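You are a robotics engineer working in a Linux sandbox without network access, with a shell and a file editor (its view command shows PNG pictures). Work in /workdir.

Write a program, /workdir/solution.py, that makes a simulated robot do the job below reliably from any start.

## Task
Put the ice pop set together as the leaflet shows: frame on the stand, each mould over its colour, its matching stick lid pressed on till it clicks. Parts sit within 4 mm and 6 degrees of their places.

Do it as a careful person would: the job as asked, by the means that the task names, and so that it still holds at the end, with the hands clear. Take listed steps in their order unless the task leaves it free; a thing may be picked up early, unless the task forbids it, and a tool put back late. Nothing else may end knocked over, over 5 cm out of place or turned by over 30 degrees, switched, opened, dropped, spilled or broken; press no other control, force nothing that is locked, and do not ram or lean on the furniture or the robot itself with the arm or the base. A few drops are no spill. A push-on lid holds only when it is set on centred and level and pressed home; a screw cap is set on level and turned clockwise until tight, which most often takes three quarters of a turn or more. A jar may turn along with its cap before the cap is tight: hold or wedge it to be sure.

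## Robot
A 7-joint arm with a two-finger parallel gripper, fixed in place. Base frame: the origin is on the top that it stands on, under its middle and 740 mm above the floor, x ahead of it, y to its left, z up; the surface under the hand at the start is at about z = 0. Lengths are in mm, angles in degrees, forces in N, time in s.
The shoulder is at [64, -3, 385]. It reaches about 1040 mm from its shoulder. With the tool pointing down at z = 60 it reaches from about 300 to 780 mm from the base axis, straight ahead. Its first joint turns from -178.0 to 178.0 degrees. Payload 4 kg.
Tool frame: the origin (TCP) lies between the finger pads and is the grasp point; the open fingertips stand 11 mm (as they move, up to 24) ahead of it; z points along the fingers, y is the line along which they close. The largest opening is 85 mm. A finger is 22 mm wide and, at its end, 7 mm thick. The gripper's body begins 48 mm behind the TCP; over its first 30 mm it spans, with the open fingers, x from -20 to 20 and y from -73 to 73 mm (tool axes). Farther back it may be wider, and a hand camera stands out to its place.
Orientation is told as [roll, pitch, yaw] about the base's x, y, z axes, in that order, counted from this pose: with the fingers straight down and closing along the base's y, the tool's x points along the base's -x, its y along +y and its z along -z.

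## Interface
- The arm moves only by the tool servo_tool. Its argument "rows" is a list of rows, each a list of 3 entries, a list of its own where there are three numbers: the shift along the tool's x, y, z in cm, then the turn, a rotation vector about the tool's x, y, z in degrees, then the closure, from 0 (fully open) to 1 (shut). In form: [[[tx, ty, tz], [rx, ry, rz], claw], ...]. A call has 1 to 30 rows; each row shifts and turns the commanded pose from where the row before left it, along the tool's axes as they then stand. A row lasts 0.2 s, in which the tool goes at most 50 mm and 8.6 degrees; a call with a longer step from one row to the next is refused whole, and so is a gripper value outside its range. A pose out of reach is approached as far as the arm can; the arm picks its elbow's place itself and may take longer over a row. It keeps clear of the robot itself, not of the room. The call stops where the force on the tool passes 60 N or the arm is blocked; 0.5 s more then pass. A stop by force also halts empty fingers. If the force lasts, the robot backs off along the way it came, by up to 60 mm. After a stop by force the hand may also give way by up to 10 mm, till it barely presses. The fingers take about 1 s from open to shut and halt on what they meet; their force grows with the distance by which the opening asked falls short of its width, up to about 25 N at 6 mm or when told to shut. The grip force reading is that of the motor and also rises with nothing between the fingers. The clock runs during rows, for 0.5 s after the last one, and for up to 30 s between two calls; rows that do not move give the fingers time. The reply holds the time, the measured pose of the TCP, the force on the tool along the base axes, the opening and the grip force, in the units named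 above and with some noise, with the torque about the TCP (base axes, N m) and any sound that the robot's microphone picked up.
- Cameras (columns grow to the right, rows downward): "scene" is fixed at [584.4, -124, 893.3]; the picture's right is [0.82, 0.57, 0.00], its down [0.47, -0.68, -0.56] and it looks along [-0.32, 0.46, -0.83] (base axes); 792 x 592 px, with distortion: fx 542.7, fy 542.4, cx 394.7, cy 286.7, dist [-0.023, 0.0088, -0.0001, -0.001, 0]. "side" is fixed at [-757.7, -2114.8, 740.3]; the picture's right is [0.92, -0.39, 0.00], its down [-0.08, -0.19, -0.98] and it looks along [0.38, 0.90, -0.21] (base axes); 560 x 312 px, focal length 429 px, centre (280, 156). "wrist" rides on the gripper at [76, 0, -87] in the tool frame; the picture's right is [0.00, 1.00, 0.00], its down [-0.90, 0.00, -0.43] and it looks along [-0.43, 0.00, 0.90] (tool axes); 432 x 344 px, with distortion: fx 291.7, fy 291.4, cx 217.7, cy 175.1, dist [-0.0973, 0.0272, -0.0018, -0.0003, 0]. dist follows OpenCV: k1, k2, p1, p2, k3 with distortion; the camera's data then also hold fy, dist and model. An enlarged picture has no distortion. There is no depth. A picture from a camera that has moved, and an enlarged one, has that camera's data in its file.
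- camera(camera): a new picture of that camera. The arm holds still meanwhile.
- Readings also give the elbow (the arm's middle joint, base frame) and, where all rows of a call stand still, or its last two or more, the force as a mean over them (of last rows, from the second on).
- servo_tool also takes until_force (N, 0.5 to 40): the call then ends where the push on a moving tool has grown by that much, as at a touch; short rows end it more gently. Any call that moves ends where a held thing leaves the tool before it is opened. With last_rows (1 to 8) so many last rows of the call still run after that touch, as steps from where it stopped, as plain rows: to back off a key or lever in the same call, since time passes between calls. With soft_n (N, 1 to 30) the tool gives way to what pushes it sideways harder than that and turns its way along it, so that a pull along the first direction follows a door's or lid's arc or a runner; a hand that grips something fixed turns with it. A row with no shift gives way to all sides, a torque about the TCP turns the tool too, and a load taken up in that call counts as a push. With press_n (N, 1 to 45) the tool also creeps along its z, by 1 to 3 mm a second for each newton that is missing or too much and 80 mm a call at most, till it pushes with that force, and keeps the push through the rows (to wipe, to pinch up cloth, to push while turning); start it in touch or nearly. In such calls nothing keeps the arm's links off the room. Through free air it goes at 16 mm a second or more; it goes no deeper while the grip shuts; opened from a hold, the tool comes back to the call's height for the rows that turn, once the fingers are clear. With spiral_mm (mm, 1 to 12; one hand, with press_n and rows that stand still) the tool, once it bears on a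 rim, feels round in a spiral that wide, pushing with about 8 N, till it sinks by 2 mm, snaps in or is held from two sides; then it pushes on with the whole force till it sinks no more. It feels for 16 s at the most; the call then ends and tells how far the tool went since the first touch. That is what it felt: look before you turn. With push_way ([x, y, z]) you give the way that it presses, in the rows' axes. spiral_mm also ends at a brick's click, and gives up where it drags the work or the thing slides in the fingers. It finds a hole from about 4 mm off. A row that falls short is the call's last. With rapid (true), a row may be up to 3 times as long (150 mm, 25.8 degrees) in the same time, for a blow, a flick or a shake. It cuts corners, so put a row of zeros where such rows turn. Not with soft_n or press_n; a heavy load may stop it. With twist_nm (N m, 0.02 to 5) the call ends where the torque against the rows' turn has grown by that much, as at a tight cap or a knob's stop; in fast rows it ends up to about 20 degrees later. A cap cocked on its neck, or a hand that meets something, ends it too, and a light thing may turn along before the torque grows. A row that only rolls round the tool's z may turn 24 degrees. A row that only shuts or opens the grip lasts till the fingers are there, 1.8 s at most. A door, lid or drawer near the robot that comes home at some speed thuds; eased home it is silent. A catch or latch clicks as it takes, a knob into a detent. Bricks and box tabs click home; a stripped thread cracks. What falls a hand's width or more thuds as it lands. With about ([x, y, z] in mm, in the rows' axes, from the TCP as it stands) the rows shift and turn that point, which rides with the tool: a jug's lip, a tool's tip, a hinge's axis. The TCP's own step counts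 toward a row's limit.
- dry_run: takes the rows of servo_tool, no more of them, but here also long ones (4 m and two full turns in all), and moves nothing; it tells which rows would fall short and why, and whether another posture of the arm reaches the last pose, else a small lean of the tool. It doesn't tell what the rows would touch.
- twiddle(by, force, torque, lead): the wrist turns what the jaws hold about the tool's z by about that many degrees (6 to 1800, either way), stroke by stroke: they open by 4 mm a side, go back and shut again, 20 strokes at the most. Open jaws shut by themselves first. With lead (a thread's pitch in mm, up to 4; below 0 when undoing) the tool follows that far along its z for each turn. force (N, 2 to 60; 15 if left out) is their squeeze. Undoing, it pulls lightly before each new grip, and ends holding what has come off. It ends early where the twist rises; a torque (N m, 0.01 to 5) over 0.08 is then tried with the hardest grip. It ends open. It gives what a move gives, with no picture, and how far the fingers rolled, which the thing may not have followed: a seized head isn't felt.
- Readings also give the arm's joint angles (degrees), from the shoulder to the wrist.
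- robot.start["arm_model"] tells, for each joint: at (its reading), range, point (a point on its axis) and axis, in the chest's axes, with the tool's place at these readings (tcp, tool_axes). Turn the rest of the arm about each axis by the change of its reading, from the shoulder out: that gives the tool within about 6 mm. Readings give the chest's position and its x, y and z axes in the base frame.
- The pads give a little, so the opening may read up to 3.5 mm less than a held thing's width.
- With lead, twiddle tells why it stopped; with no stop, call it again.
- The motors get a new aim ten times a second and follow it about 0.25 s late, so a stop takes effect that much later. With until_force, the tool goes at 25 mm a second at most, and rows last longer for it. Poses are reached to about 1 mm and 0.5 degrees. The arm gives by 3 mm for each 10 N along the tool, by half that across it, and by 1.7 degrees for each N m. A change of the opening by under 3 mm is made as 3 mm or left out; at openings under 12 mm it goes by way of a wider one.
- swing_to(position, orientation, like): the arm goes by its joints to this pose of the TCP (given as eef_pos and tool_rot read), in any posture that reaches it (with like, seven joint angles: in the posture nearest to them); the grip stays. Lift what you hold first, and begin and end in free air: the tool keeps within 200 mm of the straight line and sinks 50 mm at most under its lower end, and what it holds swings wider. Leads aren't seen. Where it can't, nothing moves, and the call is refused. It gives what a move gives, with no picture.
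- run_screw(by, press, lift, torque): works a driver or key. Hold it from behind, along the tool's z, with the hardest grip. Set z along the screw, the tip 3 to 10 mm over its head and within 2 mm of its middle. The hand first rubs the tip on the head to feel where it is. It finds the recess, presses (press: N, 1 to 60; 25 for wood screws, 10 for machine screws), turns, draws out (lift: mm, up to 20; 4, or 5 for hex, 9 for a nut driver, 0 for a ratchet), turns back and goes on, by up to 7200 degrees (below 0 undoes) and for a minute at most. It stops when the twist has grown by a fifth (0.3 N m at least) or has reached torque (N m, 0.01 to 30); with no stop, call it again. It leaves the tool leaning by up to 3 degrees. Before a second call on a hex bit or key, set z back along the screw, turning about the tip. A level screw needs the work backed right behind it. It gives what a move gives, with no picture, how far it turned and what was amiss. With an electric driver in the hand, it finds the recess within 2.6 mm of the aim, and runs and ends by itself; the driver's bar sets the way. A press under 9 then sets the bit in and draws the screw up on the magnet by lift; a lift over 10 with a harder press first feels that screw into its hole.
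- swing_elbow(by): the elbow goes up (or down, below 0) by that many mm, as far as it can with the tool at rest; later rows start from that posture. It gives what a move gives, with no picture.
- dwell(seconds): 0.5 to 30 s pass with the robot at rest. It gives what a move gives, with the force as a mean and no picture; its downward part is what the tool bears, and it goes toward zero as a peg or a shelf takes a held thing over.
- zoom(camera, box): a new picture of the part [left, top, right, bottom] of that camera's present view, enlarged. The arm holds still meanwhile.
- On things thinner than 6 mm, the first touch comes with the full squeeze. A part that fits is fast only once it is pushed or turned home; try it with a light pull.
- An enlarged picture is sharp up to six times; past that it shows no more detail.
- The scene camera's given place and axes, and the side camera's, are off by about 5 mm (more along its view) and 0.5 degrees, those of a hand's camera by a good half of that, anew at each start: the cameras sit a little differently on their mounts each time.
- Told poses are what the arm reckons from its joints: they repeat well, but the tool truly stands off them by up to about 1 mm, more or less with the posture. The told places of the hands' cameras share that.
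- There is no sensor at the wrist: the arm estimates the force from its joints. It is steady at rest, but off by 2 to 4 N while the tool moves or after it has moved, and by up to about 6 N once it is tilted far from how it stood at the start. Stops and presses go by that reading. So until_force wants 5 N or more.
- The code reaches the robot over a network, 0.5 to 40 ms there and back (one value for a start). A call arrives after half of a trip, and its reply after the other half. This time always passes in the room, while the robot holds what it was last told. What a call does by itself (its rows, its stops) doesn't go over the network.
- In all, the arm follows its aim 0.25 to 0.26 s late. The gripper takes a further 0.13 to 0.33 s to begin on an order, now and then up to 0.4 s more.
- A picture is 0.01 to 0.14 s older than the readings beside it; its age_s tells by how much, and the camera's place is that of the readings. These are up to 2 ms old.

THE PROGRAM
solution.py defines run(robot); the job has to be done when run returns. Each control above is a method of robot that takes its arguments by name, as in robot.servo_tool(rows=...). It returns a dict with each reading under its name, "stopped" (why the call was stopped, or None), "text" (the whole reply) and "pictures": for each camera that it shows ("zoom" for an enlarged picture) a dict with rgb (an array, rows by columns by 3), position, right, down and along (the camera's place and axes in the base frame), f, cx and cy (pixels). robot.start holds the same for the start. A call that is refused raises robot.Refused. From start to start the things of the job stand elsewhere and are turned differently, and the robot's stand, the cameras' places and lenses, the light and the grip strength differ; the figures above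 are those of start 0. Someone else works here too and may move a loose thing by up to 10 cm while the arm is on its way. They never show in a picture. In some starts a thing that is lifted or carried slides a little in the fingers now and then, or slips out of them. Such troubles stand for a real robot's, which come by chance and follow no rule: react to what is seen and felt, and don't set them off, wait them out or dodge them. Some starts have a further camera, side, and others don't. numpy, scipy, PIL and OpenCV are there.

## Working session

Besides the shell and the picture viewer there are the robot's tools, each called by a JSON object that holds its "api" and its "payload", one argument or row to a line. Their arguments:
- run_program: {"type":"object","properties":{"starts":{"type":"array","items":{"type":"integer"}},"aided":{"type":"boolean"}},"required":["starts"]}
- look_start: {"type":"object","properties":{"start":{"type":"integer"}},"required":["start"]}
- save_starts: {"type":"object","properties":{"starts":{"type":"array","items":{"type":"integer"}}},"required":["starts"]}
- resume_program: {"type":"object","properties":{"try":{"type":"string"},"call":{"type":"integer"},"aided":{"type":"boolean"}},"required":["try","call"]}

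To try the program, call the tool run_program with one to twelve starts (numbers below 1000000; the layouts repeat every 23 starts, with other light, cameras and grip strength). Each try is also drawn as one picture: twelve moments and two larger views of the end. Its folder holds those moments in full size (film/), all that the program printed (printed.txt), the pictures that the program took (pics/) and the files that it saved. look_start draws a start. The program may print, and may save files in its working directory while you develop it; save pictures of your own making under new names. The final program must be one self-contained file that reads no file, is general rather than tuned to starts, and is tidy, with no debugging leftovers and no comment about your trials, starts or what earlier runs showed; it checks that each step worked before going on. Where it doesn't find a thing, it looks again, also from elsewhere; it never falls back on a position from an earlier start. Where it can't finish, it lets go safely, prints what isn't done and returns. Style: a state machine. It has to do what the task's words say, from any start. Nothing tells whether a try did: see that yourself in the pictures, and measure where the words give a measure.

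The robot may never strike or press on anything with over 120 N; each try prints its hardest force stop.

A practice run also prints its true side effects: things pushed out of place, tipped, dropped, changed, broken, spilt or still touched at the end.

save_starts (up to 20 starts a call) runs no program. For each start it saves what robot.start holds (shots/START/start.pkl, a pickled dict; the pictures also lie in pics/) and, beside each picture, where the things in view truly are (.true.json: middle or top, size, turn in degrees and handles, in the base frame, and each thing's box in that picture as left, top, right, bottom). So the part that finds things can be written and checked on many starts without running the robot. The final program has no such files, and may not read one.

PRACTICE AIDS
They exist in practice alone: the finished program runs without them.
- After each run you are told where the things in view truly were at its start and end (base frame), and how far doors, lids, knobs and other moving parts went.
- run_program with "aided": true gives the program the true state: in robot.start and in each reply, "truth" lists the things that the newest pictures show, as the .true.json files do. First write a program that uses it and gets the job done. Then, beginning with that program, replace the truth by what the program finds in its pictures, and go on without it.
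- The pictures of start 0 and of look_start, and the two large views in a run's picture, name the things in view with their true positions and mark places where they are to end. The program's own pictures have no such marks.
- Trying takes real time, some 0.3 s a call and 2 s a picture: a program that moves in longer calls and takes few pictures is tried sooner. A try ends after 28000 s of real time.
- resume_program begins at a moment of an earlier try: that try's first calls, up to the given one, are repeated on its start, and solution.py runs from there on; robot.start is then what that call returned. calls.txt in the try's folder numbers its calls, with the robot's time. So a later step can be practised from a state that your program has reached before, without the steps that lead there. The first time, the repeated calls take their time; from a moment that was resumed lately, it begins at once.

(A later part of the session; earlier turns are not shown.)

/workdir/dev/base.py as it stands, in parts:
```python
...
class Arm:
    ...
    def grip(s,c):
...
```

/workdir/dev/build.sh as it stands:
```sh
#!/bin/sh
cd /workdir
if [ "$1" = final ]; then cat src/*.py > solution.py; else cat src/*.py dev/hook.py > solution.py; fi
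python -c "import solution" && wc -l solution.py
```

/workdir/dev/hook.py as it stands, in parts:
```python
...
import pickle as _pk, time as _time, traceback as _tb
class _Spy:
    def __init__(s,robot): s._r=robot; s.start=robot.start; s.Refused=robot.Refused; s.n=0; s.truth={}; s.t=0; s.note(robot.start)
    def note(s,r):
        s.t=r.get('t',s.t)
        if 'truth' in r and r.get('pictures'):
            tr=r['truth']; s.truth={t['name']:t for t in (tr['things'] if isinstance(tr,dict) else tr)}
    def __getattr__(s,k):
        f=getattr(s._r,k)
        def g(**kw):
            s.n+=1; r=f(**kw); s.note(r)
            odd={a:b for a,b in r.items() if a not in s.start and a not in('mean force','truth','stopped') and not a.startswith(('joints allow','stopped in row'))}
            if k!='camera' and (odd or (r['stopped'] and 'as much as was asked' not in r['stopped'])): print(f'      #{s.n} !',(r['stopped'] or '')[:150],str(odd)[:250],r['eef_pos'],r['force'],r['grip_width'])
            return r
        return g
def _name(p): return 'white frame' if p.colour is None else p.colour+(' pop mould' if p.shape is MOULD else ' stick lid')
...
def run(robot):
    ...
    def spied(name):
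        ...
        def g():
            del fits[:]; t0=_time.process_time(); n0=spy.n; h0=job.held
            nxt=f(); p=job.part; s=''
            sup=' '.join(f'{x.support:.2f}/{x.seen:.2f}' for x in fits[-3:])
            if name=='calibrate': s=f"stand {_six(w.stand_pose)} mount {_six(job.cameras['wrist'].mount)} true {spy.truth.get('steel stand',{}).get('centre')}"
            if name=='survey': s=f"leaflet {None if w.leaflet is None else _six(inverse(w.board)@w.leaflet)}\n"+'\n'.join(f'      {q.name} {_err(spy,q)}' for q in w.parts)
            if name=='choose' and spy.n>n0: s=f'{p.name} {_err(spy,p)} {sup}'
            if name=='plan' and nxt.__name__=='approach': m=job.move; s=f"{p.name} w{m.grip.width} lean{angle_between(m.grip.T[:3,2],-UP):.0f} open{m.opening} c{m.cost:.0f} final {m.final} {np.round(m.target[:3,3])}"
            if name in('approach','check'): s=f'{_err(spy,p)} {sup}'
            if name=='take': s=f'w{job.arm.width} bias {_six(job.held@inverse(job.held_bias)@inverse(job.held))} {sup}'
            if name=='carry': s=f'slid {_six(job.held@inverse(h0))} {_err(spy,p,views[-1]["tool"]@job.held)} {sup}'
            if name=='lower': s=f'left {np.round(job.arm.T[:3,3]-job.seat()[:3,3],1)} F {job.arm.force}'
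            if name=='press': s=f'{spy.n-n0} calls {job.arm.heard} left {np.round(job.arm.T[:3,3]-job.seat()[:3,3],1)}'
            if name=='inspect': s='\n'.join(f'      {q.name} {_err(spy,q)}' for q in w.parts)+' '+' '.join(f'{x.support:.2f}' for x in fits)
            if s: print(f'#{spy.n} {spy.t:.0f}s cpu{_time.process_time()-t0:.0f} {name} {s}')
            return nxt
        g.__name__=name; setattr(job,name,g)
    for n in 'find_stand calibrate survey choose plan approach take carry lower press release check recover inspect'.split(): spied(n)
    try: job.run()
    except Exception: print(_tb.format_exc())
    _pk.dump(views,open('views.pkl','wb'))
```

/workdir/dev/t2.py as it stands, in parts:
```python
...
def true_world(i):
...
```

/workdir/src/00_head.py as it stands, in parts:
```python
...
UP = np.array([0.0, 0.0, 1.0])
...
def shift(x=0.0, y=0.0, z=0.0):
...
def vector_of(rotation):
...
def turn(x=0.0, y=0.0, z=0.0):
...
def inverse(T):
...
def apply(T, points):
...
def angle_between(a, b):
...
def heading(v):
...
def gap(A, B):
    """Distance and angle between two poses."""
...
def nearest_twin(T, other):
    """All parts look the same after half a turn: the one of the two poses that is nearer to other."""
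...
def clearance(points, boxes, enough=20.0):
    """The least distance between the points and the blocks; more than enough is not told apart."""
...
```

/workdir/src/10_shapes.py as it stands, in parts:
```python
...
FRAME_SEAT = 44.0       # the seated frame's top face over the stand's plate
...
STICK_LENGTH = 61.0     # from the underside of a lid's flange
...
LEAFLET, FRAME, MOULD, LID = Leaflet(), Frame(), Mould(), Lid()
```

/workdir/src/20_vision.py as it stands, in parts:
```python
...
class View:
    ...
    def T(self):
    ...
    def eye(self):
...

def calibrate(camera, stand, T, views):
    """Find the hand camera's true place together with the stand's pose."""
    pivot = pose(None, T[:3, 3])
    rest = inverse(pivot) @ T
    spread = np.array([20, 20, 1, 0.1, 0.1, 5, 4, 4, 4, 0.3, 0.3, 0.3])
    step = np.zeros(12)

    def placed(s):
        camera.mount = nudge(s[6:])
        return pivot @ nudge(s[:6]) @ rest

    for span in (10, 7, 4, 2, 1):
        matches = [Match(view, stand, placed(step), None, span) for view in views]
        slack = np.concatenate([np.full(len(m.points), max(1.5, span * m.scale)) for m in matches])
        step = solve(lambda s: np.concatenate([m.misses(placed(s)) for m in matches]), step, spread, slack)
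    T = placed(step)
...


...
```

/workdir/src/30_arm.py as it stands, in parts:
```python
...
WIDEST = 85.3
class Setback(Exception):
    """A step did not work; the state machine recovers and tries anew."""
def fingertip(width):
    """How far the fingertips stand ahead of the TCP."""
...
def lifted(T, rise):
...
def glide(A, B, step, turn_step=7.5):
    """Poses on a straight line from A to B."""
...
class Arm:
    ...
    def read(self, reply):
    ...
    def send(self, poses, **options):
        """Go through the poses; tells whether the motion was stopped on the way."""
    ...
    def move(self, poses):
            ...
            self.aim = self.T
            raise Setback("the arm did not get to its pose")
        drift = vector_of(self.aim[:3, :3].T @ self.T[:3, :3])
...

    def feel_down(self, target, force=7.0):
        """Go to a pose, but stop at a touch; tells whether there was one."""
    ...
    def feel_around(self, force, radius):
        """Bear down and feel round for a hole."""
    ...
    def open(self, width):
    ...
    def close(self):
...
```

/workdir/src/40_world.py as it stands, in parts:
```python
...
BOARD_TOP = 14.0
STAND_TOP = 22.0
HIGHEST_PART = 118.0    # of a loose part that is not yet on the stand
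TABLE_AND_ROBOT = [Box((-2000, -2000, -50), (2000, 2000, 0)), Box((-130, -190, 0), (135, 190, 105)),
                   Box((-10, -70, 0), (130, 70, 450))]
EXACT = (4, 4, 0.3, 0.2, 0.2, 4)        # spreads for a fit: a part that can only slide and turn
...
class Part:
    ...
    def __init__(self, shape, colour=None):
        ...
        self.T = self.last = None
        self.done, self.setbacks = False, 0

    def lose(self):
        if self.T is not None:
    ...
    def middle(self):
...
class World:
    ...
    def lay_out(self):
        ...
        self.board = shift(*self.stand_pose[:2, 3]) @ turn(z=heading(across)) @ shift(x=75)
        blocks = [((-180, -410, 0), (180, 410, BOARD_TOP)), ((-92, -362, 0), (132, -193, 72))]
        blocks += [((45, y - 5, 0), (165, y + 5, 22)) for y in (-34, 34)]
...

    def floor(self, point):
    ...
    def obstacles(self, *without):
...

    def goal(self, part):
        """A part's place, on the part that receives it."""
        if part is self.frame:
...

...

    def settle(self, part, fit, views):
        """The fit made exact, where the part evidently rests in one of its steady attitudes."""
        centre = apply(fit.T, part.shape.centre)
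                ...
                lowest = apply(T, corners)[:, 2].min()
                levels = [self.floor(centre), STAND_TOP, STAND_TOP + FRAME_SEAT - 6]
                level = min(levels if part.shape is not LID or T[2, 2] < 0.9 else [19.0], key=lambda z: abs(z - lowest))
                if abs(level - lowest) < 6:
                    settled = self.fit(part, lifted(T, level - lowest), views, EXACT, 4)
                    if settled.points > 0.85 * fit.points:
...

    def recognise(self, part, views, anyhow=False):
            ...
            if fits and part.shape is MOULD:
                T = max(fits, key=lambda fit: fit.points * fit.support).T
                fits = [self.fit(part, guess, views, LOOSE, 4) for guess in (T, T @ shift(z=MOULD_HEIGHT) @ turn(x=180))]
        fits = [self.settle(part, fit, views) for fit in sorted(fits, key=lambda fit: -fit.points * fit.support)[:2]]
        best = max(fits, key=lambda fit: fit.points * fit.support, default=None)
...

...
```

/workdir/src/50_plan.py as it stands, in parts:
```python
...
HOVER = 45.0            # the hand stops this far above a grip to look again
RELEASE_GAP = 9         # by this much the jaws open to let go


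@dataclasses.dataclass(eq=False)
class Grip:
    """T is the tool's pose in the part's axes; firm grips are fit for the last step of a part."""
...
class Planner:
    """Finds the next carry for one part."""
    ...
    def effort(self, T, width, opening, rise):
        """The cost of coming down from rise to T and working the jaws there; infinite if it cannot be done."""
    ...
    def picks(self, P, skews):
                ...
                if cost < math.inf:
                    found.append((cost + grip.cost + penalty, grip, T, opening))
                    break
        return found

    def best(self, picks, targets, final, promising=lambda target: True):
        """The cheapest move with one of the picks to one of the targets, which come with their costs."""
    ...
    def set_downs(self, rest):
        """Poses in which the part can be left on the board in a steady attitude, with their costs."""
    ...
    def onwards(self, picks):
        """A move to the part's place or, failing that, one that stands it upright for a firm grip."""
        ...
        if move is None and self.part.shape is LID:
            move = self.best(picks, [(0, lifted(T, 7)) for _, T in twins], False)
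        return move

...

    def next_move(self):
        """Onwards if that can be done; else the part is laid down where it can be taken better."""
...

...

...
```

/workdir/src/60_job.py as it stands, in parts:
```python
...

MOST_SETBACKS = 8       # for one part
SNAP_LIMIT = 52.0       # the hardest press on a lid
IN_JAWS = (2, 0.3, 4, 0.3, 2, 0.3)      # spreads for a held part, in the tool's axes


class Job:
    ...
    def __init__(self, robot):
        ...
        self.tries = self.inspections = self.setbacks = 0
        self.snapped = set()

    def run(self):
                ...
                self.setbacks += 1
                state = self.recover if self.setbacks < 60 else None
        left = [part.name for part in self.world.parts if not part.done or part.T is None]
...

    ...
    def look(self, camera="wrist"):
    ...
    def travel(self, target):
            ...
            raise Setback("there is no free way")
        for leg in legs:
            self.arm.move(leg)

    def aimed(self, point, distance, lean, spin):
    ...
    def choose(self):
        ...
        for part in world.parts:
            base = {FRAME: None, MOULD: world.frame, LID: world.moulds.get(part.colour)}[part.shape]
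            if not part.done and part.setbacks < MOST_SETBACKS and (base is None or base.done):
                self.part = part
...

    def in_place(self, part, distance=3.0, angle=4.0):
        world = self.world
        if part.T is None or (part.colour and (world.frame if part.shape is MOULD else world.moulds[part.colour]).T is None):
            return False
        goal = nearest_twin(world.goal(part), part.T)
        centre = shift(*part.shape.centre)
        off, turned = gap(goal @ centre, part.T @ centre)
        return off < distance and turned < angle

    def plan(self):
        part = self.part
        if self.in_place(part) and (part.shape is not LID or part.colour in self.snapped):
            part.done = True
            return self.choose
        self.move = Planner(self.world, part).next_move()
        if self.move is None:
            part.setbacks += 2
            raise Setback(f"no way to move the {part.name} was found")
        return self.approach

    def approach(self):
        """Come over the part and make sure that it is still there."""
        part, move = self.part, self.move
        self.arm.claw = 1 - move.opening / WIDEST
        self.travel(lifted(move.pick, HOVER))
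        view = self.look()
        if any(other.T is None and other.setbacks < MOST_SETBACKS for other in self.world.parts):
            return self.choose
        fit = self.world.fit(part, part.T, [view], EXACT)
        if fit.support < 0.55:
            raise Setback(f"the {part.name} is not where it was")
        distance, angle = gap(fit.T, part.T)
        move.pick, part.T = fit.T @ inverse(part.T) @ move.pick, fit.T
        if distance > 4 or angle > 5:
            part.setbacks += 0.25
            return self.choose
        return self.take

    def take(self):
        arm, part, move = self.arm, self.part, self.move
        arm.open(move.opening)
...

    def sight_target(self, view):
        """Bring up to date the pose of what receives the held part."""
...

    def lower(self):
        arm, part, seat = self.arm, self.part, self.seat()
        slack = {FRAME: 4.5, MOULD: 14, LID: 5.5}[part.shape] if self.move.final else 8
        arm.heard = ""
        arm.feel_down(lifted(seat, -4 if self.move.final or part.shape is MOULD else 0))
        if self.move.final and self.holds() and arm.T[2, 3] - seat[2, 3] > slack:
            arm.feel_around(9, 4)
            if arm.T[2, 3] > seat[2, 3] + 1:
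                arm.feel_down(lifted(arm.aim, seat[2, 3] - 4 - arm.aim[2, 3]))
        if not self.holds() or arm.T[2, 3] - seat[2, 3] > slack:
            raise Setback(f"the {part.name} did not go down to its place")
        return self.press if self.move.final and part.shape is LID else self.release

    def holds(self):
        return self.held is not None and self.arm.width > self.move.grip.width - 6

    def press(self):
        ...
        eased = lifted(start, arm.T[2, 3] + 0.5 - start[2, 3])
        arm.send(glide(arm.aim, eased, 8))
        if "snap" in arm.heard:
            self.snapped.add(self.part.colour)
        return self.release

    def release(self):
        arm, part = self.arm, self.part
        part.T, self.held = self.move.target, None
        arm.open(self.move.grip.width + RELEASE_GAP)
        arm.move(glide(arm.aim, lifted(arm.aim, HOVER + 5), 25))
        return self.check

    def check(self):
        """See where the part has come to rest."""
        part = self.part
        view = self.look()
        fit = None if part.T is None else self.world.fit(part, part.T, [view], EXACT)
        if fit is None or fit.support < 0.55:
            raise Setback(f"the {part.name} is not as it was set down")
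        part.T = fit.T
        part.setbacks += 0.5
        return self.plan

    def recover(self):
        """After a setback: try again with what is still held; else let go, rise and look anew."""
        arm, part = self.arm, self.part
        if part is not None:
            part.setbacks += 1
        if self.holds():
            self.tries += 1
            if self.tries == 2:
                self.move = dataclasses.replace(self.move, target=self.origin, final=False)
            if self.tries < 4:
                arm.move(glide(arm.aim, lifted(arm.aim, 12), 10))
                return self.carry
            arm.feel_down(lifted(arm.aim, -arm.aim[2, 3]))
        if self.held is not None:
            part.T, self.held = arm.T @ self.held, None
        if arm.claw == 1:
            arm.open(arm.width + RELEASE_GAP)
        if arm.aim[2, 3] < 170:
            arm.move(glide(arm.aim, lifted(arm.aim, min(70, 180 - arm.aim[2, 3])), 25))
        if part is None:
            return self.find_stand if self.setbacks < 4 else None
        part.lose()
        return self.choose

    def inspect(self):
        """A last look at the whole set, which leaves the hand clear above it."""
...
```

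```bash
cd /workdir; python - <<'E'
import re
def sub(f,a,b,n=1):
    s=open(f).read(); assert s.count(a)>=1,(f,a); open(f,'w').write(s.replace(a,b) if n==0 else s.replace(a,b,n))
# world
f='src/40_world.py'
sub(f,"""        self.done, self.setbacks = False, 0
""","""        self.done, self.setbacks = False, 0
        self.failed_picks = []
""")
sub(f,"""                levels = [self.floor(centre), STAND_TOP, STAND_TOP + FRAME_SEAT - 6]
                level = min(levels if part.shape is not LID or T[2, 2] < 0.9 else [19.0], key=lambda z: abs(z - lowest))
                if abs(level - lowest) < 6:
""","""                level = min(self.levels(part.shape, T), key=lambda z: abs(z - lowest))
                if abs(level - lowest) < 6:
""")
sub(f,"""    def settle(self, part, fit, views):
""","""    def levels(self, shape, T):
        \"\"\"The heights at which a part's lowest point may rest.\"\"\"
        if shape is LID and T[2, 2] > 0.9:
            return [HOLDER_TOP + 8 - STICK_LENGTH]
        frame_top = STAND_TOP + FRAME_SEAT
        return [self.floor(T[:3, 3]), STAND_TOP, frame_top - 6 if shape is FRAME else frame_top]

    def settle(self, part, fit, views):
""")
sub(f,"STAND_TOP = 22.0\n","STAND_TOP = 22.0\nHOLDER_TOP = 72.0       # of the block in which the lids stand\n")
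sub(f,"(132, -193, 72))]","(132, -193, HOLDER_TOP))]")
# plan
f='src/50_plan.py'
sub(f,"""                    found.append((cost + grip.cost + penalty, grip, T, opening))
""","""                    penalty += 40 * sum(np.less(gap(T, failed), (15, 20)).all() for failed in self.part.failed_picks)
                    found.append((cost + grip.cost + penalty, grip, T, opening))
""")
sub(f,"[(0, lifted(T, 7)) for _, T in twins]","[(0, lifted(T, 7 + OVERSHOOT)) for _, T in twins]")
sub(f,"RELEASE_GAP = 9         # by this much the jaws open to let go\n","RELEASE_GAP = 9         # by this much the jaws open to let go\nOVERSHOOT = 6.0         # how far below its target a part is lowered if it touches nothing\n")
s=open(f).read(); i=s.index("    def next_move(self):")
s=s[:i]+'''    def laid_down(self, picks):
        """A move that lays the part on its side where it can be taken onwards."""
        lying = [target for rest in self.part.shape.rests if abs(rest[2, 2]) < 0.9 for target in self.set_downs(rest)]
        outlooks = {}

        def outlook(P):
            if id(P) not in outlooks:
                following = self.onwards(self.picks(P, (0,)))
                outlooks[id(P)] = math.inf if following is None else following.cost
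            return outlooks[id(P)]

        return (self.best(picks, lying, False, lambda P: len(outlooks) < 12 and outlook(P) < 100)
                or self.best(picks, lying, False, lambda P: outlook(P) < math.inf))

    def next_move(self):
        picks = self.picks(self.part.T, (0,))
        return self.onwards(picks) or self.laid_down(picks or self.picks(self.part.T, (-12, 12, -24, 24)))
'''
open(f,'w').write(s)
# job
f='src/60_job.py'
sub(f,"MOST_SETBACKS = 8       #","MOST_SETBACKS = 12      #")
sub(f,"""IN_JAWS = (2, 0.3, 4, 0.3, 2, 0.3)      # spreads for a held part, in the tool's axes
""","""IN_JAWS = (2, 0.3, 4, 0.3, 2, 0.3)      # spreads for a held part, in the tool's axes
SLID_IN_JAWS = (6, 0.3, 6, 0.3, 8, 0.3)
""")
sub(f,"self.setbacks < 60","self.setbacks < 80")
s=open(f).read(); i=s.index("    def in_place(self"); j=s.index("    def sight_target(self")
s=s[:i]+'''    def in_place(self, part, distance=3.0, angle=4.0):
        world = self.world
        base = world.base(part)
        if part.T is None or (base is not None and base.T is None):
            return False
        if part.shape is LID:
            if part not in self.snapped:
                return False
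            distance, angle = 8.0, 10.0
        goal = nearest_twin(world.goal(part), part.T)
        centre = shift(*part.shape.centre)
        off, turned = gap(goal @ centre, part.T @ centre)
        return off < distance and turned < angle

    def plan(self):
        part = self.part
        if self.in_place(part):
            part.done = True
            return self.choose
        self.move = Planner(self.world, part).next_move()
        if self.move is None:
            part.setbacks += 2
            raise Setback(f"no way to move the {part.name} was found")
        return self.approach

    def approach(self):
        """Come over the part and make sure that it is still there."""
        part, move = self.part, self.move
        self.arm.claw = 1 - move.opening / WIDEST
        self.travel(lifted(move.pick, HOVER))
        view = self.look()
        if any(other.T is None and other.setbacks < MOST_SETBACKS for other in self.world.parts):
            return self.choose
        fit = self.world.fit(part, part.T, [view], EXACT)
        if fit.support < 0.55:
            raise Setback(f"the {part.name} is not where it was")
        distance, angle = gap(fit.T, part.T)
        move.pick, part.T = fit.T @ inverse(part.T) @ move.pick, fit.T
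        if distance > 4 or angle > 5:
            part.setbacks += 0.25
            return self.choose
        return self.take

    def take(self):
        arm, part, move = self.arm, self.part, self.move
        arm.open(move.opening)
        arm.move(glide(arm.aim, lifted(move.pick, HOVER - 10), 10))
        if arm.feel_down(move.pick) and arm.T[2, 3] - move.pick[2, 3] > 3:
            raise Setback(f"the fingers met something on the way to the {part.name}")
        error = inverse(arm.T) @ move.pick
        arm.close()
        if not -4.5 < arm.width - move.grip.width < 2.5:
            raise Setback(f"the jaws did not close on the {part.name}")
        self.origin, self.tries = part.T, 0
        self.held = shift(error[0, 3], 0, error[2, 3]) @ turn(y=vector_of(error[:3, :3])[1]) @ inverse(move.grip.T)
        fit = self.fit_in_hand(self.look(), self.held, IN_JAWS)
        bias = inverse(fit.T) @ arm.T @ self.held
        plausible = fit.support > 0.75 and np.less(gap(fit.T, arm.T @ self.held), (4, 2)).all()
        self.held_bias = bias if plausible else np.eye(4)
        return self.carry

    def fit_in_hand(self, view, held, spread):
        return self.world.fit(self.part, self.arm.T @ held, [view], spread, 6, self.arm.T[:3, :3])

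    def sight_held(self, view):
        """Bring up to date the held part's pose, for it may have slid or turned between the pads."""
        fit = self.fit_in_hand(view, self.held, IN_JAWS)
        if fit.support < 0.7 or not self.move.grip.firm:
            pinch = shift(z=fingertip(self.arm.width) - 8)
            guesses = [shift(z=z) @ pinch @ turn(y=angle) @ inverse(pinch) @ self.held
                       for z in (-8, 0, 8) for angle in range(-60, 61, 15)]
            slid = max((self.fit_in_hand(view, guess, SLID_IN_JAWS) for guess in guesses), key=merit)
            if slid.support > 0.88 and slid.points > 1.6 * fit.points:
                fit = slid
        if fit.support > 0.5:
            self.held = inverse(self.arm.T) @ fit.T @ self.held_bias
        self.part.T = self.arm.T @ self.held

    def seat(self):
        """The tool's pose with the held part at its target."""
        return self.move.target @ inverse(self.held)

    def carry(self):
        """Bring the part over its target, and look at both."""
        part, rise = self.part, self.part.shape.entry + 12
        self.travel(lifted(self.seat(), rise))
        view = self.look()
        before = self.seat()
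        self.sight_held(view)
        if self.move.final:
            self.sight_target(view)
        width = self.move.grip.width
        if gap(before, self.seat())[1] > 6 and Planner(self.world, part).effort(self.seat(), width, width, rise) == math.inf:
            raise Setback(f"the {part.name} has turned in the jaws")
        self.arm.move(glide(self.arm.aim, lifted(self.seat(), rise - 4), 10))
        return self.lower

'''+s[j:]
i=s.index("    def lower(self"); j=s.index("    def holds(self")
s=s[:i]+'''    def lower(self):
        arm, part, seat, final = self.arm, self.part, self.seat(), self.move.final
        slack = {FRAME: 4.5, MOULD: 14, LID: 5.5}[part.shape] if final else 25
        arm.heard = ""
        touched = arm.feel_down(lifted(seat, -OVERSHOOT))
        if final and self.holds() and arm.T[2, 3] - seat[2, 3] > slack:
            arm.feel_around(9, 4)
            if arm.T[2, 3] > seat[2, 3] + 1:
                arm.feel_down(lifted(arm.aim, seat[2, 3] - OVERSHOOT - arm.aim[2, 3]))
        if not self.holds():
            raise Setback(f"the {part.name} slipped out")
        if arm.T[2, 3] - seat[2, 3] > slack and "snap" not in arm.heard:
            raise Setback(f"the {part.name} did not go down to its place")
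        return self.press if final and part.shape is LID else self.release

'''+s[j:]
s=s.replace("""        touched = arm.feel_down(lifted(seat, -OVERSHOOT))""","""        arm.feel_down(lifted(seat, -OVERSHOOT))""")
s=s.replace("""        arm.send(glide(arm.aim, eased, 8))
        if "snap" in arm.heard:
            self.snapped.add(self.part.colour)
        return self.release
""","""        arm.send(glide(arm.aim, eased, 8))
        return self.release
""")
i=s.index("    def release(self"); j=s.index("    def inspect(self")
s=s[:i]+'''    def release(self):
        arm, part, move = self.arm, self.part, self.move
        if part.shape is LID and "snap" in arm.heard:
            self.snapped.add(part)
        part.T, self.held = move.target, None
        part.setbacks += 0.5
        arm.open(move.grip.width + RELEASE_GAP)
        arm.move(glide(arm.aim, lifted(arm.aim, HOVER + 5), 25))
        if part.shape is LID and not move.final:
            part.lose()
            return self.choose
        return self.check

    def check(self):
        """See where the part has come to rest."""
        part = self.part
        view = self.look()
        fit = None if part.T is None else self.world.fit(part, part.T, [view], EXACT)
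        if fit is None or fit.support < 0.55:
            raise Setback(f"the {part.name} is not as it was set down")
        part.T = fit.T
        return self.choose

    def recover(self):
        """After a setback: go on with what is still held; else let go, rise and look anew."""
        arm, part = self.arm, self.part
        if part is not None:
            part.setbacks += 1
        if self.holds():
            self.tries += 1
            if self.tries < 5:
                arm.move(glide(arm.aim, lifted(arm.aim, 12), 10))
                return self.carry if self.tries == 1 else self.replan
            arm.feel_down(lifted(arm.aim, -arm.aim[2, 3]))
        if self.held is not None:
            part.T, self.held = arm.T @ self.held, None
        elif self.move is not None and gap(arm.T, self.move.pick)[0] < HOVER - 5:
            part.failed_picks.append(self.move.pick)
        if arm.claw == 1:
            arm.open(arm.width + RELEASE_GAP)
        if arm.aim[2, 3] < 170:
            arm.move(glide(arm.aim, lifted(arm.aim, min(70, 180 - arm.aim[2, 3])), 25))
        if part is None:
            return self.find_stand if self.setbacks < 4 else None
        part.lose()
        return self.choose

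    def replan(self):
        """The held part will not go to its target: leave it where it can be taken anew."""
        move, planner = self.move, Planner(self.world, self.part)
        picks = [(0, Grip(inverse(self.held), move.grip.width, 0, False), self.arm.aim, move.opening)]
        self.move = ((self.tries == 2 and planner.onwards(picks)) or planner.laid_down(picks)
                     or dataclasses.replace(move, target=self.origin, final=False))
        return self.carry

'''+s[j:]
s=s.replace("""            base = {FRAME: None, MOULD: world.frame, LID: world.moulds.get(part.colour)}[part.shape]
""","""            base = world.base(part)
""")
s=s.replace("""        for leg in legs:
            self.arm.move(leg)
""","""        for leg in legs:
            self.arm.move(leg)
""")
open(f,'w').write(s)
sub('src/40_world.py',"""    def goal(self, part):
""","""    def base(self, part):
        \"\"\"The part that receives a part.\"\"\"
        return {FRAME: None, MOULD: self.frame, LID: self.moulds.get(part.colour)}[part.shape]

    def goal(self, part):
""")
sub('src/40_world.py',"key=lambda fit: fit.points * fit.support","key=merit",0)
sub('src/40_world.py',"sorted(fits, key=lambda fit: -fit.points * fit.support)[:2]","sorted(fits, key=merit)[-2:]")
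sub('src/20_vision.py',"""def calibrate(camera""","""def merit(fit):
    return fit.points * fit.support


def calibrate(camera""")
sub('src/30_arm.py',"""            raise Setback("the arm did not get to its pose")""","""            raise Setback((self.reply["stopped"] or "the arm did not get to its pose").split(";")[0])""")
# hook
f='dev/hook.py'
sub(f,"class _Spy:","""_LOG=[]
def print(*a): _LOG.append(' '.join(map(str,a))); open('log.txt','a').write(_LOG[-1]+'\\n')
class _Spy:""")
sub(f,"s.n=0; s.truth={};","s.n=0; s.truth={}; s.ever={}; s.current=None;")
sub(f,"""(tr['things'] if isinstance(tr,dict) else tr)}
""","""(tr['things'] if isinstance(tr,dict) else tr)}
            for k,t in s.truth.items():
                o=s.ever.get(k)
                if o and k!=s.current and np.linalg.norm(np.subtract(o['centre'],t['centre']))>6: print(f"      #{s.n} ! MOVED {k} {o['centre']} y{o['yaw']} t{o['tilt']} -> {t['centre']} y{t['yaw']} t{t['tilt']}")
                s.ever[k]=t
""")
sub(f,"""del fits[:]; t0=""","""spy.current=_name(job.part) if job.part and name not in('plan','approach') else None; del fits[:]; t0=""")
sub(f,"release check recover inspect","release check recover replan inspect")
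sub(f,"if name=='plan' and nxt.__name__=='approach':","if name=='replan' or (name=='plan' and nxt.__name__=='approach'):")
sub(f,"for x in fits[-3:])","for x in (fits[-3:] if name!='carry' else fits[:1]+fits[1:][-1:]))")
sub(f,"    _pk.dump(","    import builtins; builtins.print(_LOG[-1])\n    _pk.dump(")
E
dev/build.sh; python dev/t2.py 0 6 8
```

```text
1669 solution.py
0 yellow mould: w24 lean8 tilt8 c10  0s | red mould: w24 lean16 tilt16 c15  0s | purple mould: w24 lean8 tilt8 c20  0s | blue mould: w24 lean24 tilt24 c22  0s | green mould: w44 lean135 tilt46 c106 ->[ 38. 141.  25.] 2s | green mould: w44 lean60 tilt29 c86 ->[ 75. 120.  14.] 1s | red lid: w26 lean8 tilt8 c33  0s
6 red mould: w24 lean8 tilt8 c8  0s | blue mould: w44 lean145 tilt56 c159 ->[ 38. 141.  25.] 8s | blue mould: w44 lean50 tilt39 c80 ->[ 75. 120.  14.] 1s | green mould: w24 lean32 tilt32 c23  0s | red lid: w12 lean8 tilt8 c27  0s
8 yellow mould: w24 lean8 tilt8 c11  0s | red mould: w42 lean105 tilt16 c112 ->[ 38. 141.  25.] 3s | red mould: w44 lean60 tilt29 c85 ->[ 75. 120.  14.] 1s | purple mould: w24 lean8 tilt8 c10  0s | blue mould: w24 lean105 tilt16 c57 ->[ 32. 120.  35.] 1s | blue mould: w24 lean60 tilt29 c52 ->[ 75. 120.  14.] 1s | purple lid: w12 lean8 tilt8 c23  0s | blue lid: w26 lean8 tilt8 c33  0s
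```

```bash
cd /workdir; python - <<'E'
def sub(f,a,b,n=1):
    s=open(f).read(); assert s.count(a)>=1,(f,a); open(f,'w').write(s.replace(a,b) if n==0 else s.replace(a,b,n))
f='src/60_job.py'
sub(f,"        self.snapped = set()\n","")
sub(f,"if part not in self.snapped:","if not part.clicked:")
sub(f,"""        if part.shape is LID and "snap" in arm.heard:
            self.snapped.add(part)
        part.T, self.held = move.target, None
""","""        part.T, part.clicked, self.held = move.target, "snap" in arm.heard, None
""")
sub('src/40_world.py',"""        self.done, self.setbacks = False, 0
        self.failed_picks = []
""","""        self.done = self.clicked = False
        self.setbacks, self.failed_picks = 0, []
""")
E
cat > dev/t4.py <<'E'
src=open('/workdir/dev/t2.py').read().split("if __name__")[0]; exec(src)
kind,seed,N=sys.argv[1],int(sys.argv[2]),int(sys.argv[3]); rng=np.random.default_rng(seed); bad=0
for n in range(N):
    i=int(rng.integers(23)); w=true_world(i); k=int(rng.integers(6))+(1 if kind=='m' else 7)
    for p in w.parts[:k]: p.T=w.goal(p)
    p=w.parts[k]; a,b=p.T[:3,3].copy(),w.goal(p)[:3,3]
    while True:
        xy=a+(b-a)*rng.random()+rng.normal(0,45,3)
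        rest=p.shape.rests[1 if kind=='l' else rng.choice([1,1,1,2,0])]
        T=shift(*xy[:2])@turn(z=rng.random()*360)@rest@shift(*-p.shape.centre)
        obs=w.obstacles(p); ok=False
        for z in (0,14,66,72):
            U=lifted(T,z-apply(T,np.vstack(p.shape.pieces))[:,2].min())
            if clearance(apply(lifted(U,1.5),p.shape.skin),obs,2)>0 and clearance(apply(U,p.shape.centre)[None]*(1,1,0)+(0,0,z),obs,2)<.5: ok=True;break
        if ok: break
    p.T=U; out=f"{i} {p.name} at {np.round(apply(inverse(w.board),p.middle()))} axis {heading((inverse(w.board)@U)[:3,2]):.0f}/{angle_between(U[:3,2],UP):.0f}:"
    for s in range(4):
        t=time.time(); m=Planner(w,p).next_move()
        if m is None: out+=f' NONE {time.time()-t:.0f}s'; bad+=1; break
        g=m.grip; out+=f" w{g.width} h{g.T[2,3]:.0f} lean{angle_between(g.T[:3,2],-UP):.0f} tilt{angle_between(m.pick[:3,2],-UP):.0f} o{m.opening} c{m.cost:.0f} {time.time()-t:.0f}s |"
        p.T=m.target
        if m.final or (kind=='l' and m.target[2,2]>.9): break
    print(out,flush=True)
print('bad',bad,'of',N)
E
(timeout 500 python dev/t4.py l 0 40 > /tmp/l.txt &  timeout 500 python dev/t4.py m 0 40 > /tmp/m.txt; wait); cat /tmp/l.txt /tmp/m.txt
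```

```text
19 purple lid at [  13. -247.   85.] axis -121/107: w26 h16 lean90 tilt17 o48 c100 6s | w26 h30 lean16 tilt62 o48 c51 0s |
11 purple lid at [-102. -160.   27.] axis -139/107: NONE 1s
0 purple lid at [  28. -250.   85.] axis 151/107: w26 h16 lean90 tilt17 o48 c92 4s | w26 h29 lean50 tilt28 o48 c70 1s |
12 purple lid at [-111. -165.   27.] axis 170/107: NONE 1s
19 purple lid at [  20. -251.   85.] axis -71/107: w26 h16 lean90 tilt17 o48 c89 7s | w26 h31 lean32 tilt46 o48 c81 0s |
13 red lid at [  26. -265.   85.] axis 152/107: w26 h19 lean105 tilt2 o48 c110 3s | w26 h22 lean75 tilt32 o48 c100 1s |
20 orange lid at [ 36. -37.  27.] axis -167/107: w50 h-0 lean105 tilt2 o72 c100 1s | w26 h22 lean75 tilt32 o48 c98 1s |
1 red lid at [   3. -151.   27.] axis 3/107: NONE 1s
6 orange lid at [  34. -114.   27.] axis 86/107: w50 h-10 lean135 tilt28 o59 c135 8s | w26 h22 lean75 tilt32 o48 c100 0s |
2 yellow lid at [ -28. -155.   27.] axis 24/107: NONE 1s
1 orange lid at [ 18. -11.  27.] axis -117/107: NONE 1s
22 blue lid at [ -73. -215.   85.] axis 118/107: w26 h34 lean60 tilt47 o48 c120 1s |
17 orange lid at [   3. -199.   85.] axis 116/107: w50 h10 lean60 tilt47 o72 c155 1s |
10 yellow lid at [  48. -164.   27.] axis -22/107: NONE 1s
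8 blue lid at [  43. -139.   27.] axis -67/107: w50 h-0 lean105 tilt2 o72 c104 11s | w50 h13 lean40 tilt67 o72 c119 1s |
16 blue lid at [ -92. -279.   85.] axis 86/107: w50 h9 lean60 tilt47 o72 c128 0s |
12 green lid at [ -22. -292.   85.] axis -157/107: w50 h-4 lean120 tilt13 o72 c110 9s | w50 h13 lean40 tilt67 o72 c110 1s |
10 purple lid at [  92. -253.   85.] axis 62/107: w50 h13 lean40 tilt67 o72 c117 0s |
0 green lid at [  36. -250.   85.] axis 26/107: w50 h11 lean50 tilt57 o72 c113 0s |
13 blue lid at [  38. -214.   85.] axis -49/107: w26 h16 lean90 tilt17 o48 c86 7s | w26 h27 lean60 tilt18 o48 c95 1s |
21 red lid at [ -20. -347.   85.] axis 163/107: w26 h19 lean105 tilt2 o48 c109 6s | w26 h29 lean50 tilt28 o48 c71 1s |
6 blue lid at [ -79. -209.   85.] axis 108/107: w26 h16 lean90 tilt17 o48 c89 3s | w26 h21 lean75 tilt3 o48 c93 1s |
7 purple lid at [  33. -255.   85.] axis -127/107: w26 h16 lean90 tilt17 o48 c89 5s | w26 h29 lean50 tilt28 o48 c70 1s |
14 purple lid at [ -55. -153.   27.] axis -21/107: NONE 1s
22 green lid at [ 25. -93.  27.] axis 161/107: w50 h-0 lean105 tilt2 o72 c106 5s | w26 h22 lean75 tilt32 o48 c99 1s |
4 orange lid at [  87. -219.   85.] axis -110/107: w26 h22 lean75 tilt32 o48 c99 1s |
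8 orange lid at [  45. -132.   27.] axis -166/107: w26 h19 lean105 tilt2 o40 c103 5s | w26 h30 lean16 tilt62 o48 c51 0s |
0 purple lid at [  20. -274.   85.] axis 168/107: w26 h19 lean105 tilt2 o48 c102 5s | w26 h29 lean50 tilt28 o48 c70 1s |
22 purple lid at [  -7. -243.   85.] axis 52/107: w50 h17 lean40 tilt67 o72 c131 0s |
14 green lid at [ 129. -268.   85.] axis -51/107: w50 h13 lean40 tilt67 o72 c111 1s |
17 red lid at [ -17. -271.   85.] axis -75/107: w50 h6 lean75 tilt32 o72 c143 1s |
7 orange lid at [ -20. -116.   79.] axis 179/107: w50 h-16 lean160 tilt53 o72 c166 2s | w26 h22 lean75 tilt32 o48 c100 0s |
21 yellow lid at [  36. -271.   85.] axis -97/107: w50 h-0 lean105 tilt2 o72 c124 11s | w50 h11 lean50 tilt57 o72 c129 1s |
12 purple lid at [  -1. -254.   85.] axis 3/107: w26 h16 lean90 tilt17 o48 c87 7s | w26 h31 lean32 tilt46 o48 c78 1s |
7 yellow lid at [ 26. -82.  27.] axis 117/107: w50 h-5 lean120 tilt13 o84 c139 5s | w26 h22 lean75 tilt32 o48 c99 1s |
13 purple lid at [  52. -312.   85.] axis 128/107: w50 h15 lean50 tilt57 o72 c139 1s |
14 orange lid at [  93. -104.   27.] axis 111/107: w26 h22 lean75 tilt32 o48 c101 1s |
1 red lid at [ -79. -321.   85.] axis 27/107: w26 h22 lean75 tilt32 o40 c121 1s |
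14 blue lid at [-159. -127.   27.] axis -18/107: NONE 1s
1 red lid at [ -14. -144.   27.] axis 24/107: NONE 1s
bad 9 of 40
19 purple mould at [-68.  91. 108.] axis 0/0: w24 h85 lean8 tilt8 o46 c8 0s |
22 green mould at [-64. 164.  35.] axis -171/89: w24 h78 lean75 tilt14 o46 c94 1s | w24 h85 lean0 tilt0 o46 c4 0s |
8 orange mould at [-46. 115.  77.] axis -8/89: w44 h90 lean32 tilt57 o66 c73 1s | w24 h85 lean0 tilt0 o46 c3 0s |
16 purple mould at [-56. 153.  56.] axis 0/0: w24 h85 lean0 tilt0 o46 c2 0s |
17 yellow mould at [169. 335.  25.] axis 136/89: w44 h72 lean90 tilt1 o53 c115 3s | w44 h84 lean50 tilt39 o66 c77 1s | w24 h85 lean0 tilt0 o46 c3 0s |
17 green mould at [ -4. 158.  56.] axis 0/0: w24 h85 lean0 tilt0 o46 c5 0s |
6 blue mould at [266. 368.  42.] axis 0/0: w24 h79 lean60 tilt60 o60 c92 1s | w24 h79 lean60 tilt29 o46 c56 1s | w24 h85 lean0 tilt0 o46 c1 0s |
11 green mould at [-128.   45.  108.] axis 0/0: w24 h85 lean0 tilt0 o46 c4 0s |
18 green mould at [ 68. 114.  25.] axis 174/89: w44 h78 lean75 tilt14 o66 c104 1s | w24 h85 lean0 tilt0 o46 c2 0s |
4 purple mould at [-157.  274.   25.] axis -116/89: w44 h90 lean32 tilt57 o66 c77 1s | w24 h85 lean0 tilt0 o46 c2 0s |
11 orange mould at [-58.  95.  77.] axis 112/89: w44 h90 lean32 tilt57 o66 c74 1s | w24 h85 lean0 tilt0 o46 c2 0s |
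10 orange mould at [-129.  216.   25.] axis -110/89: w44 h82 lean60 tilt29 o66 c90 1s | w24 h85 lean0 tilt0 o46 c2 0s |
18 yellow mould at [ 22. 139.  35.] axis 70/89: w24 h79 lean60 tilt29 o46 c50 1s | w24 h85 lean0 tilt0 o46 c3 0s |
17 purple mould at [-167.  194.   25.] axis 90/89: w44 h84 lean50 tilt39 o66 c79 1s | w24 h85 lean8 tilt8 o46 c9 0s |
1 purple mould at [-121.  284.   35.] axis -132/89: w24 h84 lean24 tilt65 o46 c28 0s |
22 red mould at [18. 71. 56.] axis 0/0: w24 h85 lean0 tilt0 o46 c2 0s |
12 green mould at [-65. 152.  25.] axis -179/89: NONE 2s
9 blue mould at [-46. 174.  25.] axis 33/89: w42 h30 lean60 tilt29 o56 c122 1s | w24 h85 lean0 tilt0 o46 c3 0s |
20 orange mould at [-121.  148.   25.] axis 171/89: w44 h88 lean40 tilt49 o66 c82 1s | w24 h85 lean0 tilt0 o46 c2 0s |
6 yellow mould at [-16.  85.  77.] axis -65/89: w43 h55 lean24 tilt65 o57 c71 1s | w24 h85 lean0 tilt0 o46 c3 0s |
4 yellow mould at [-16.  64.  77.] axis -154/89: w44 h84 lean50 tilt39 o66 c83 1s | w24 h85 lean0 tilt0 o46 c3 0s |
20 yellow mould at [-25.  36. 108.] axis 0/0: w24 h85 lean0 tilt0 o46 c3 0s |
19 green mould at [-119.  207.   25.] axis 137/89: w44 h88 lean40 tilt49 o66 c77 1s | w24 h85 lean0 tilt0 o46 c2 0s |
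20 yellow mould at [-89. 116.  77.] axis 118/89: w44 h81 lean40 tilt49 o66 c56 1s | w24 h85 lean0 tilt0 o46 c2 0s |
11 purple mould at [-127.   -5.   87.] axis -149/89: w24 h72 lean90 tilt1 o46 c55 2s | w24 h79 lean60 tilt29 o46 c53 1s | w24 h85 lean8 tilt8 o46 c8 0s |
15 blue mould at [ -3. 151.  25.] axis 166/89: w42 h16 lean105 tilt16 o64 c106 3s | w44 h90 lean32 tilt57 o66 c80 1s | w24 h85 lean0 tilt0 o46 c2 0s |
17 green mould at [-107.  202.   25.] axis -95/89: w44 h82 lean60 tilt29 o66 c87 1s | w24 h85 lean0 tilt0 o46 c2 0s |
4 red mould at [51. 98. 25.] axis -86/89: w44 h90 lean32 tilt57 o66 c74 1s | w24 h85 lean0 tilt0 o46 c2 0s |
6 red mould at [ 92. 121.  35.] axis 100/89: w23 h48 lean75 tilt14 o45 c111 1s | w24 h85 lean0 tilt0 o46 c3 0s |
13 orange mould at [-100.  286.   56.] axis 0/0: w24 h85 lean0 tilt0 o46 c5 0s |
6 green mould at [-134.  304.   25.] axis 120/89: w44 h68 lean105 tilt16 o66 c92 2s | w44 h84 lean50 tilt39 o66 c80 1s | w24 h85 lean0 tilt0 o46 c2 0s |
6 blue mould at [151. 281.  56.] axis 0/0: w44 h81 lean32 tilt32 o66 c49 0s |
9 green mould at [-126.  202.   25.] axis -7/89: w44 h84 lean50 tilt39 o66 c85 1s | w24 h85 lean0 tilt0 o46 c1 0s |
17 yellow mould at [ 56. 304.  35.] axis -89/89: w24 h81 lean50 tilt39 o38 c53 1s | w24 h85 lean0 tilt0 o46 c4 0s |
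1 orange mould at [24. 90. 35.] axis 89/89: w24 h79 lean60 tilt29 o38 c68 1s | w24 h85 lean0 tilt0 o46 c4 0s |
8 blue mould at [-53. 116. 108.] axis 0/0: w24 h85 lean0 tilt0 o46 c3 0s |
7 yellow mould at [-16.  -3.  77.] axis -143/89: w43 h55 lean50 tilt39 o65 c87 1s | w24 h85 lean0 tilt0 o46 c3 0s |
10 green mould at [-72. 165.  25.] axis -18/89: w42 h11 lean120 tilt31 o56 c119 2s | w44 h90 lean32 tilt57 o66 c75 1s | w24 h85 lean0 tilt0 o46 c2 0s |
11 blue mould at [ 56. 186.  56.] axis 0/0: w24 h85 lean0 tilt0 o46 c4 0s |
18 blue mould at [-97. 275.  35.] axis -96/89: w24 h90 lean40 tilt49 o38 c70 1s | w24 h85 lean0 tilt0 o46 c3 0s |
bad 1 of 40
```

```bash
cd /workdir; dev/build.sh
```

```text
1666 solution.py
```

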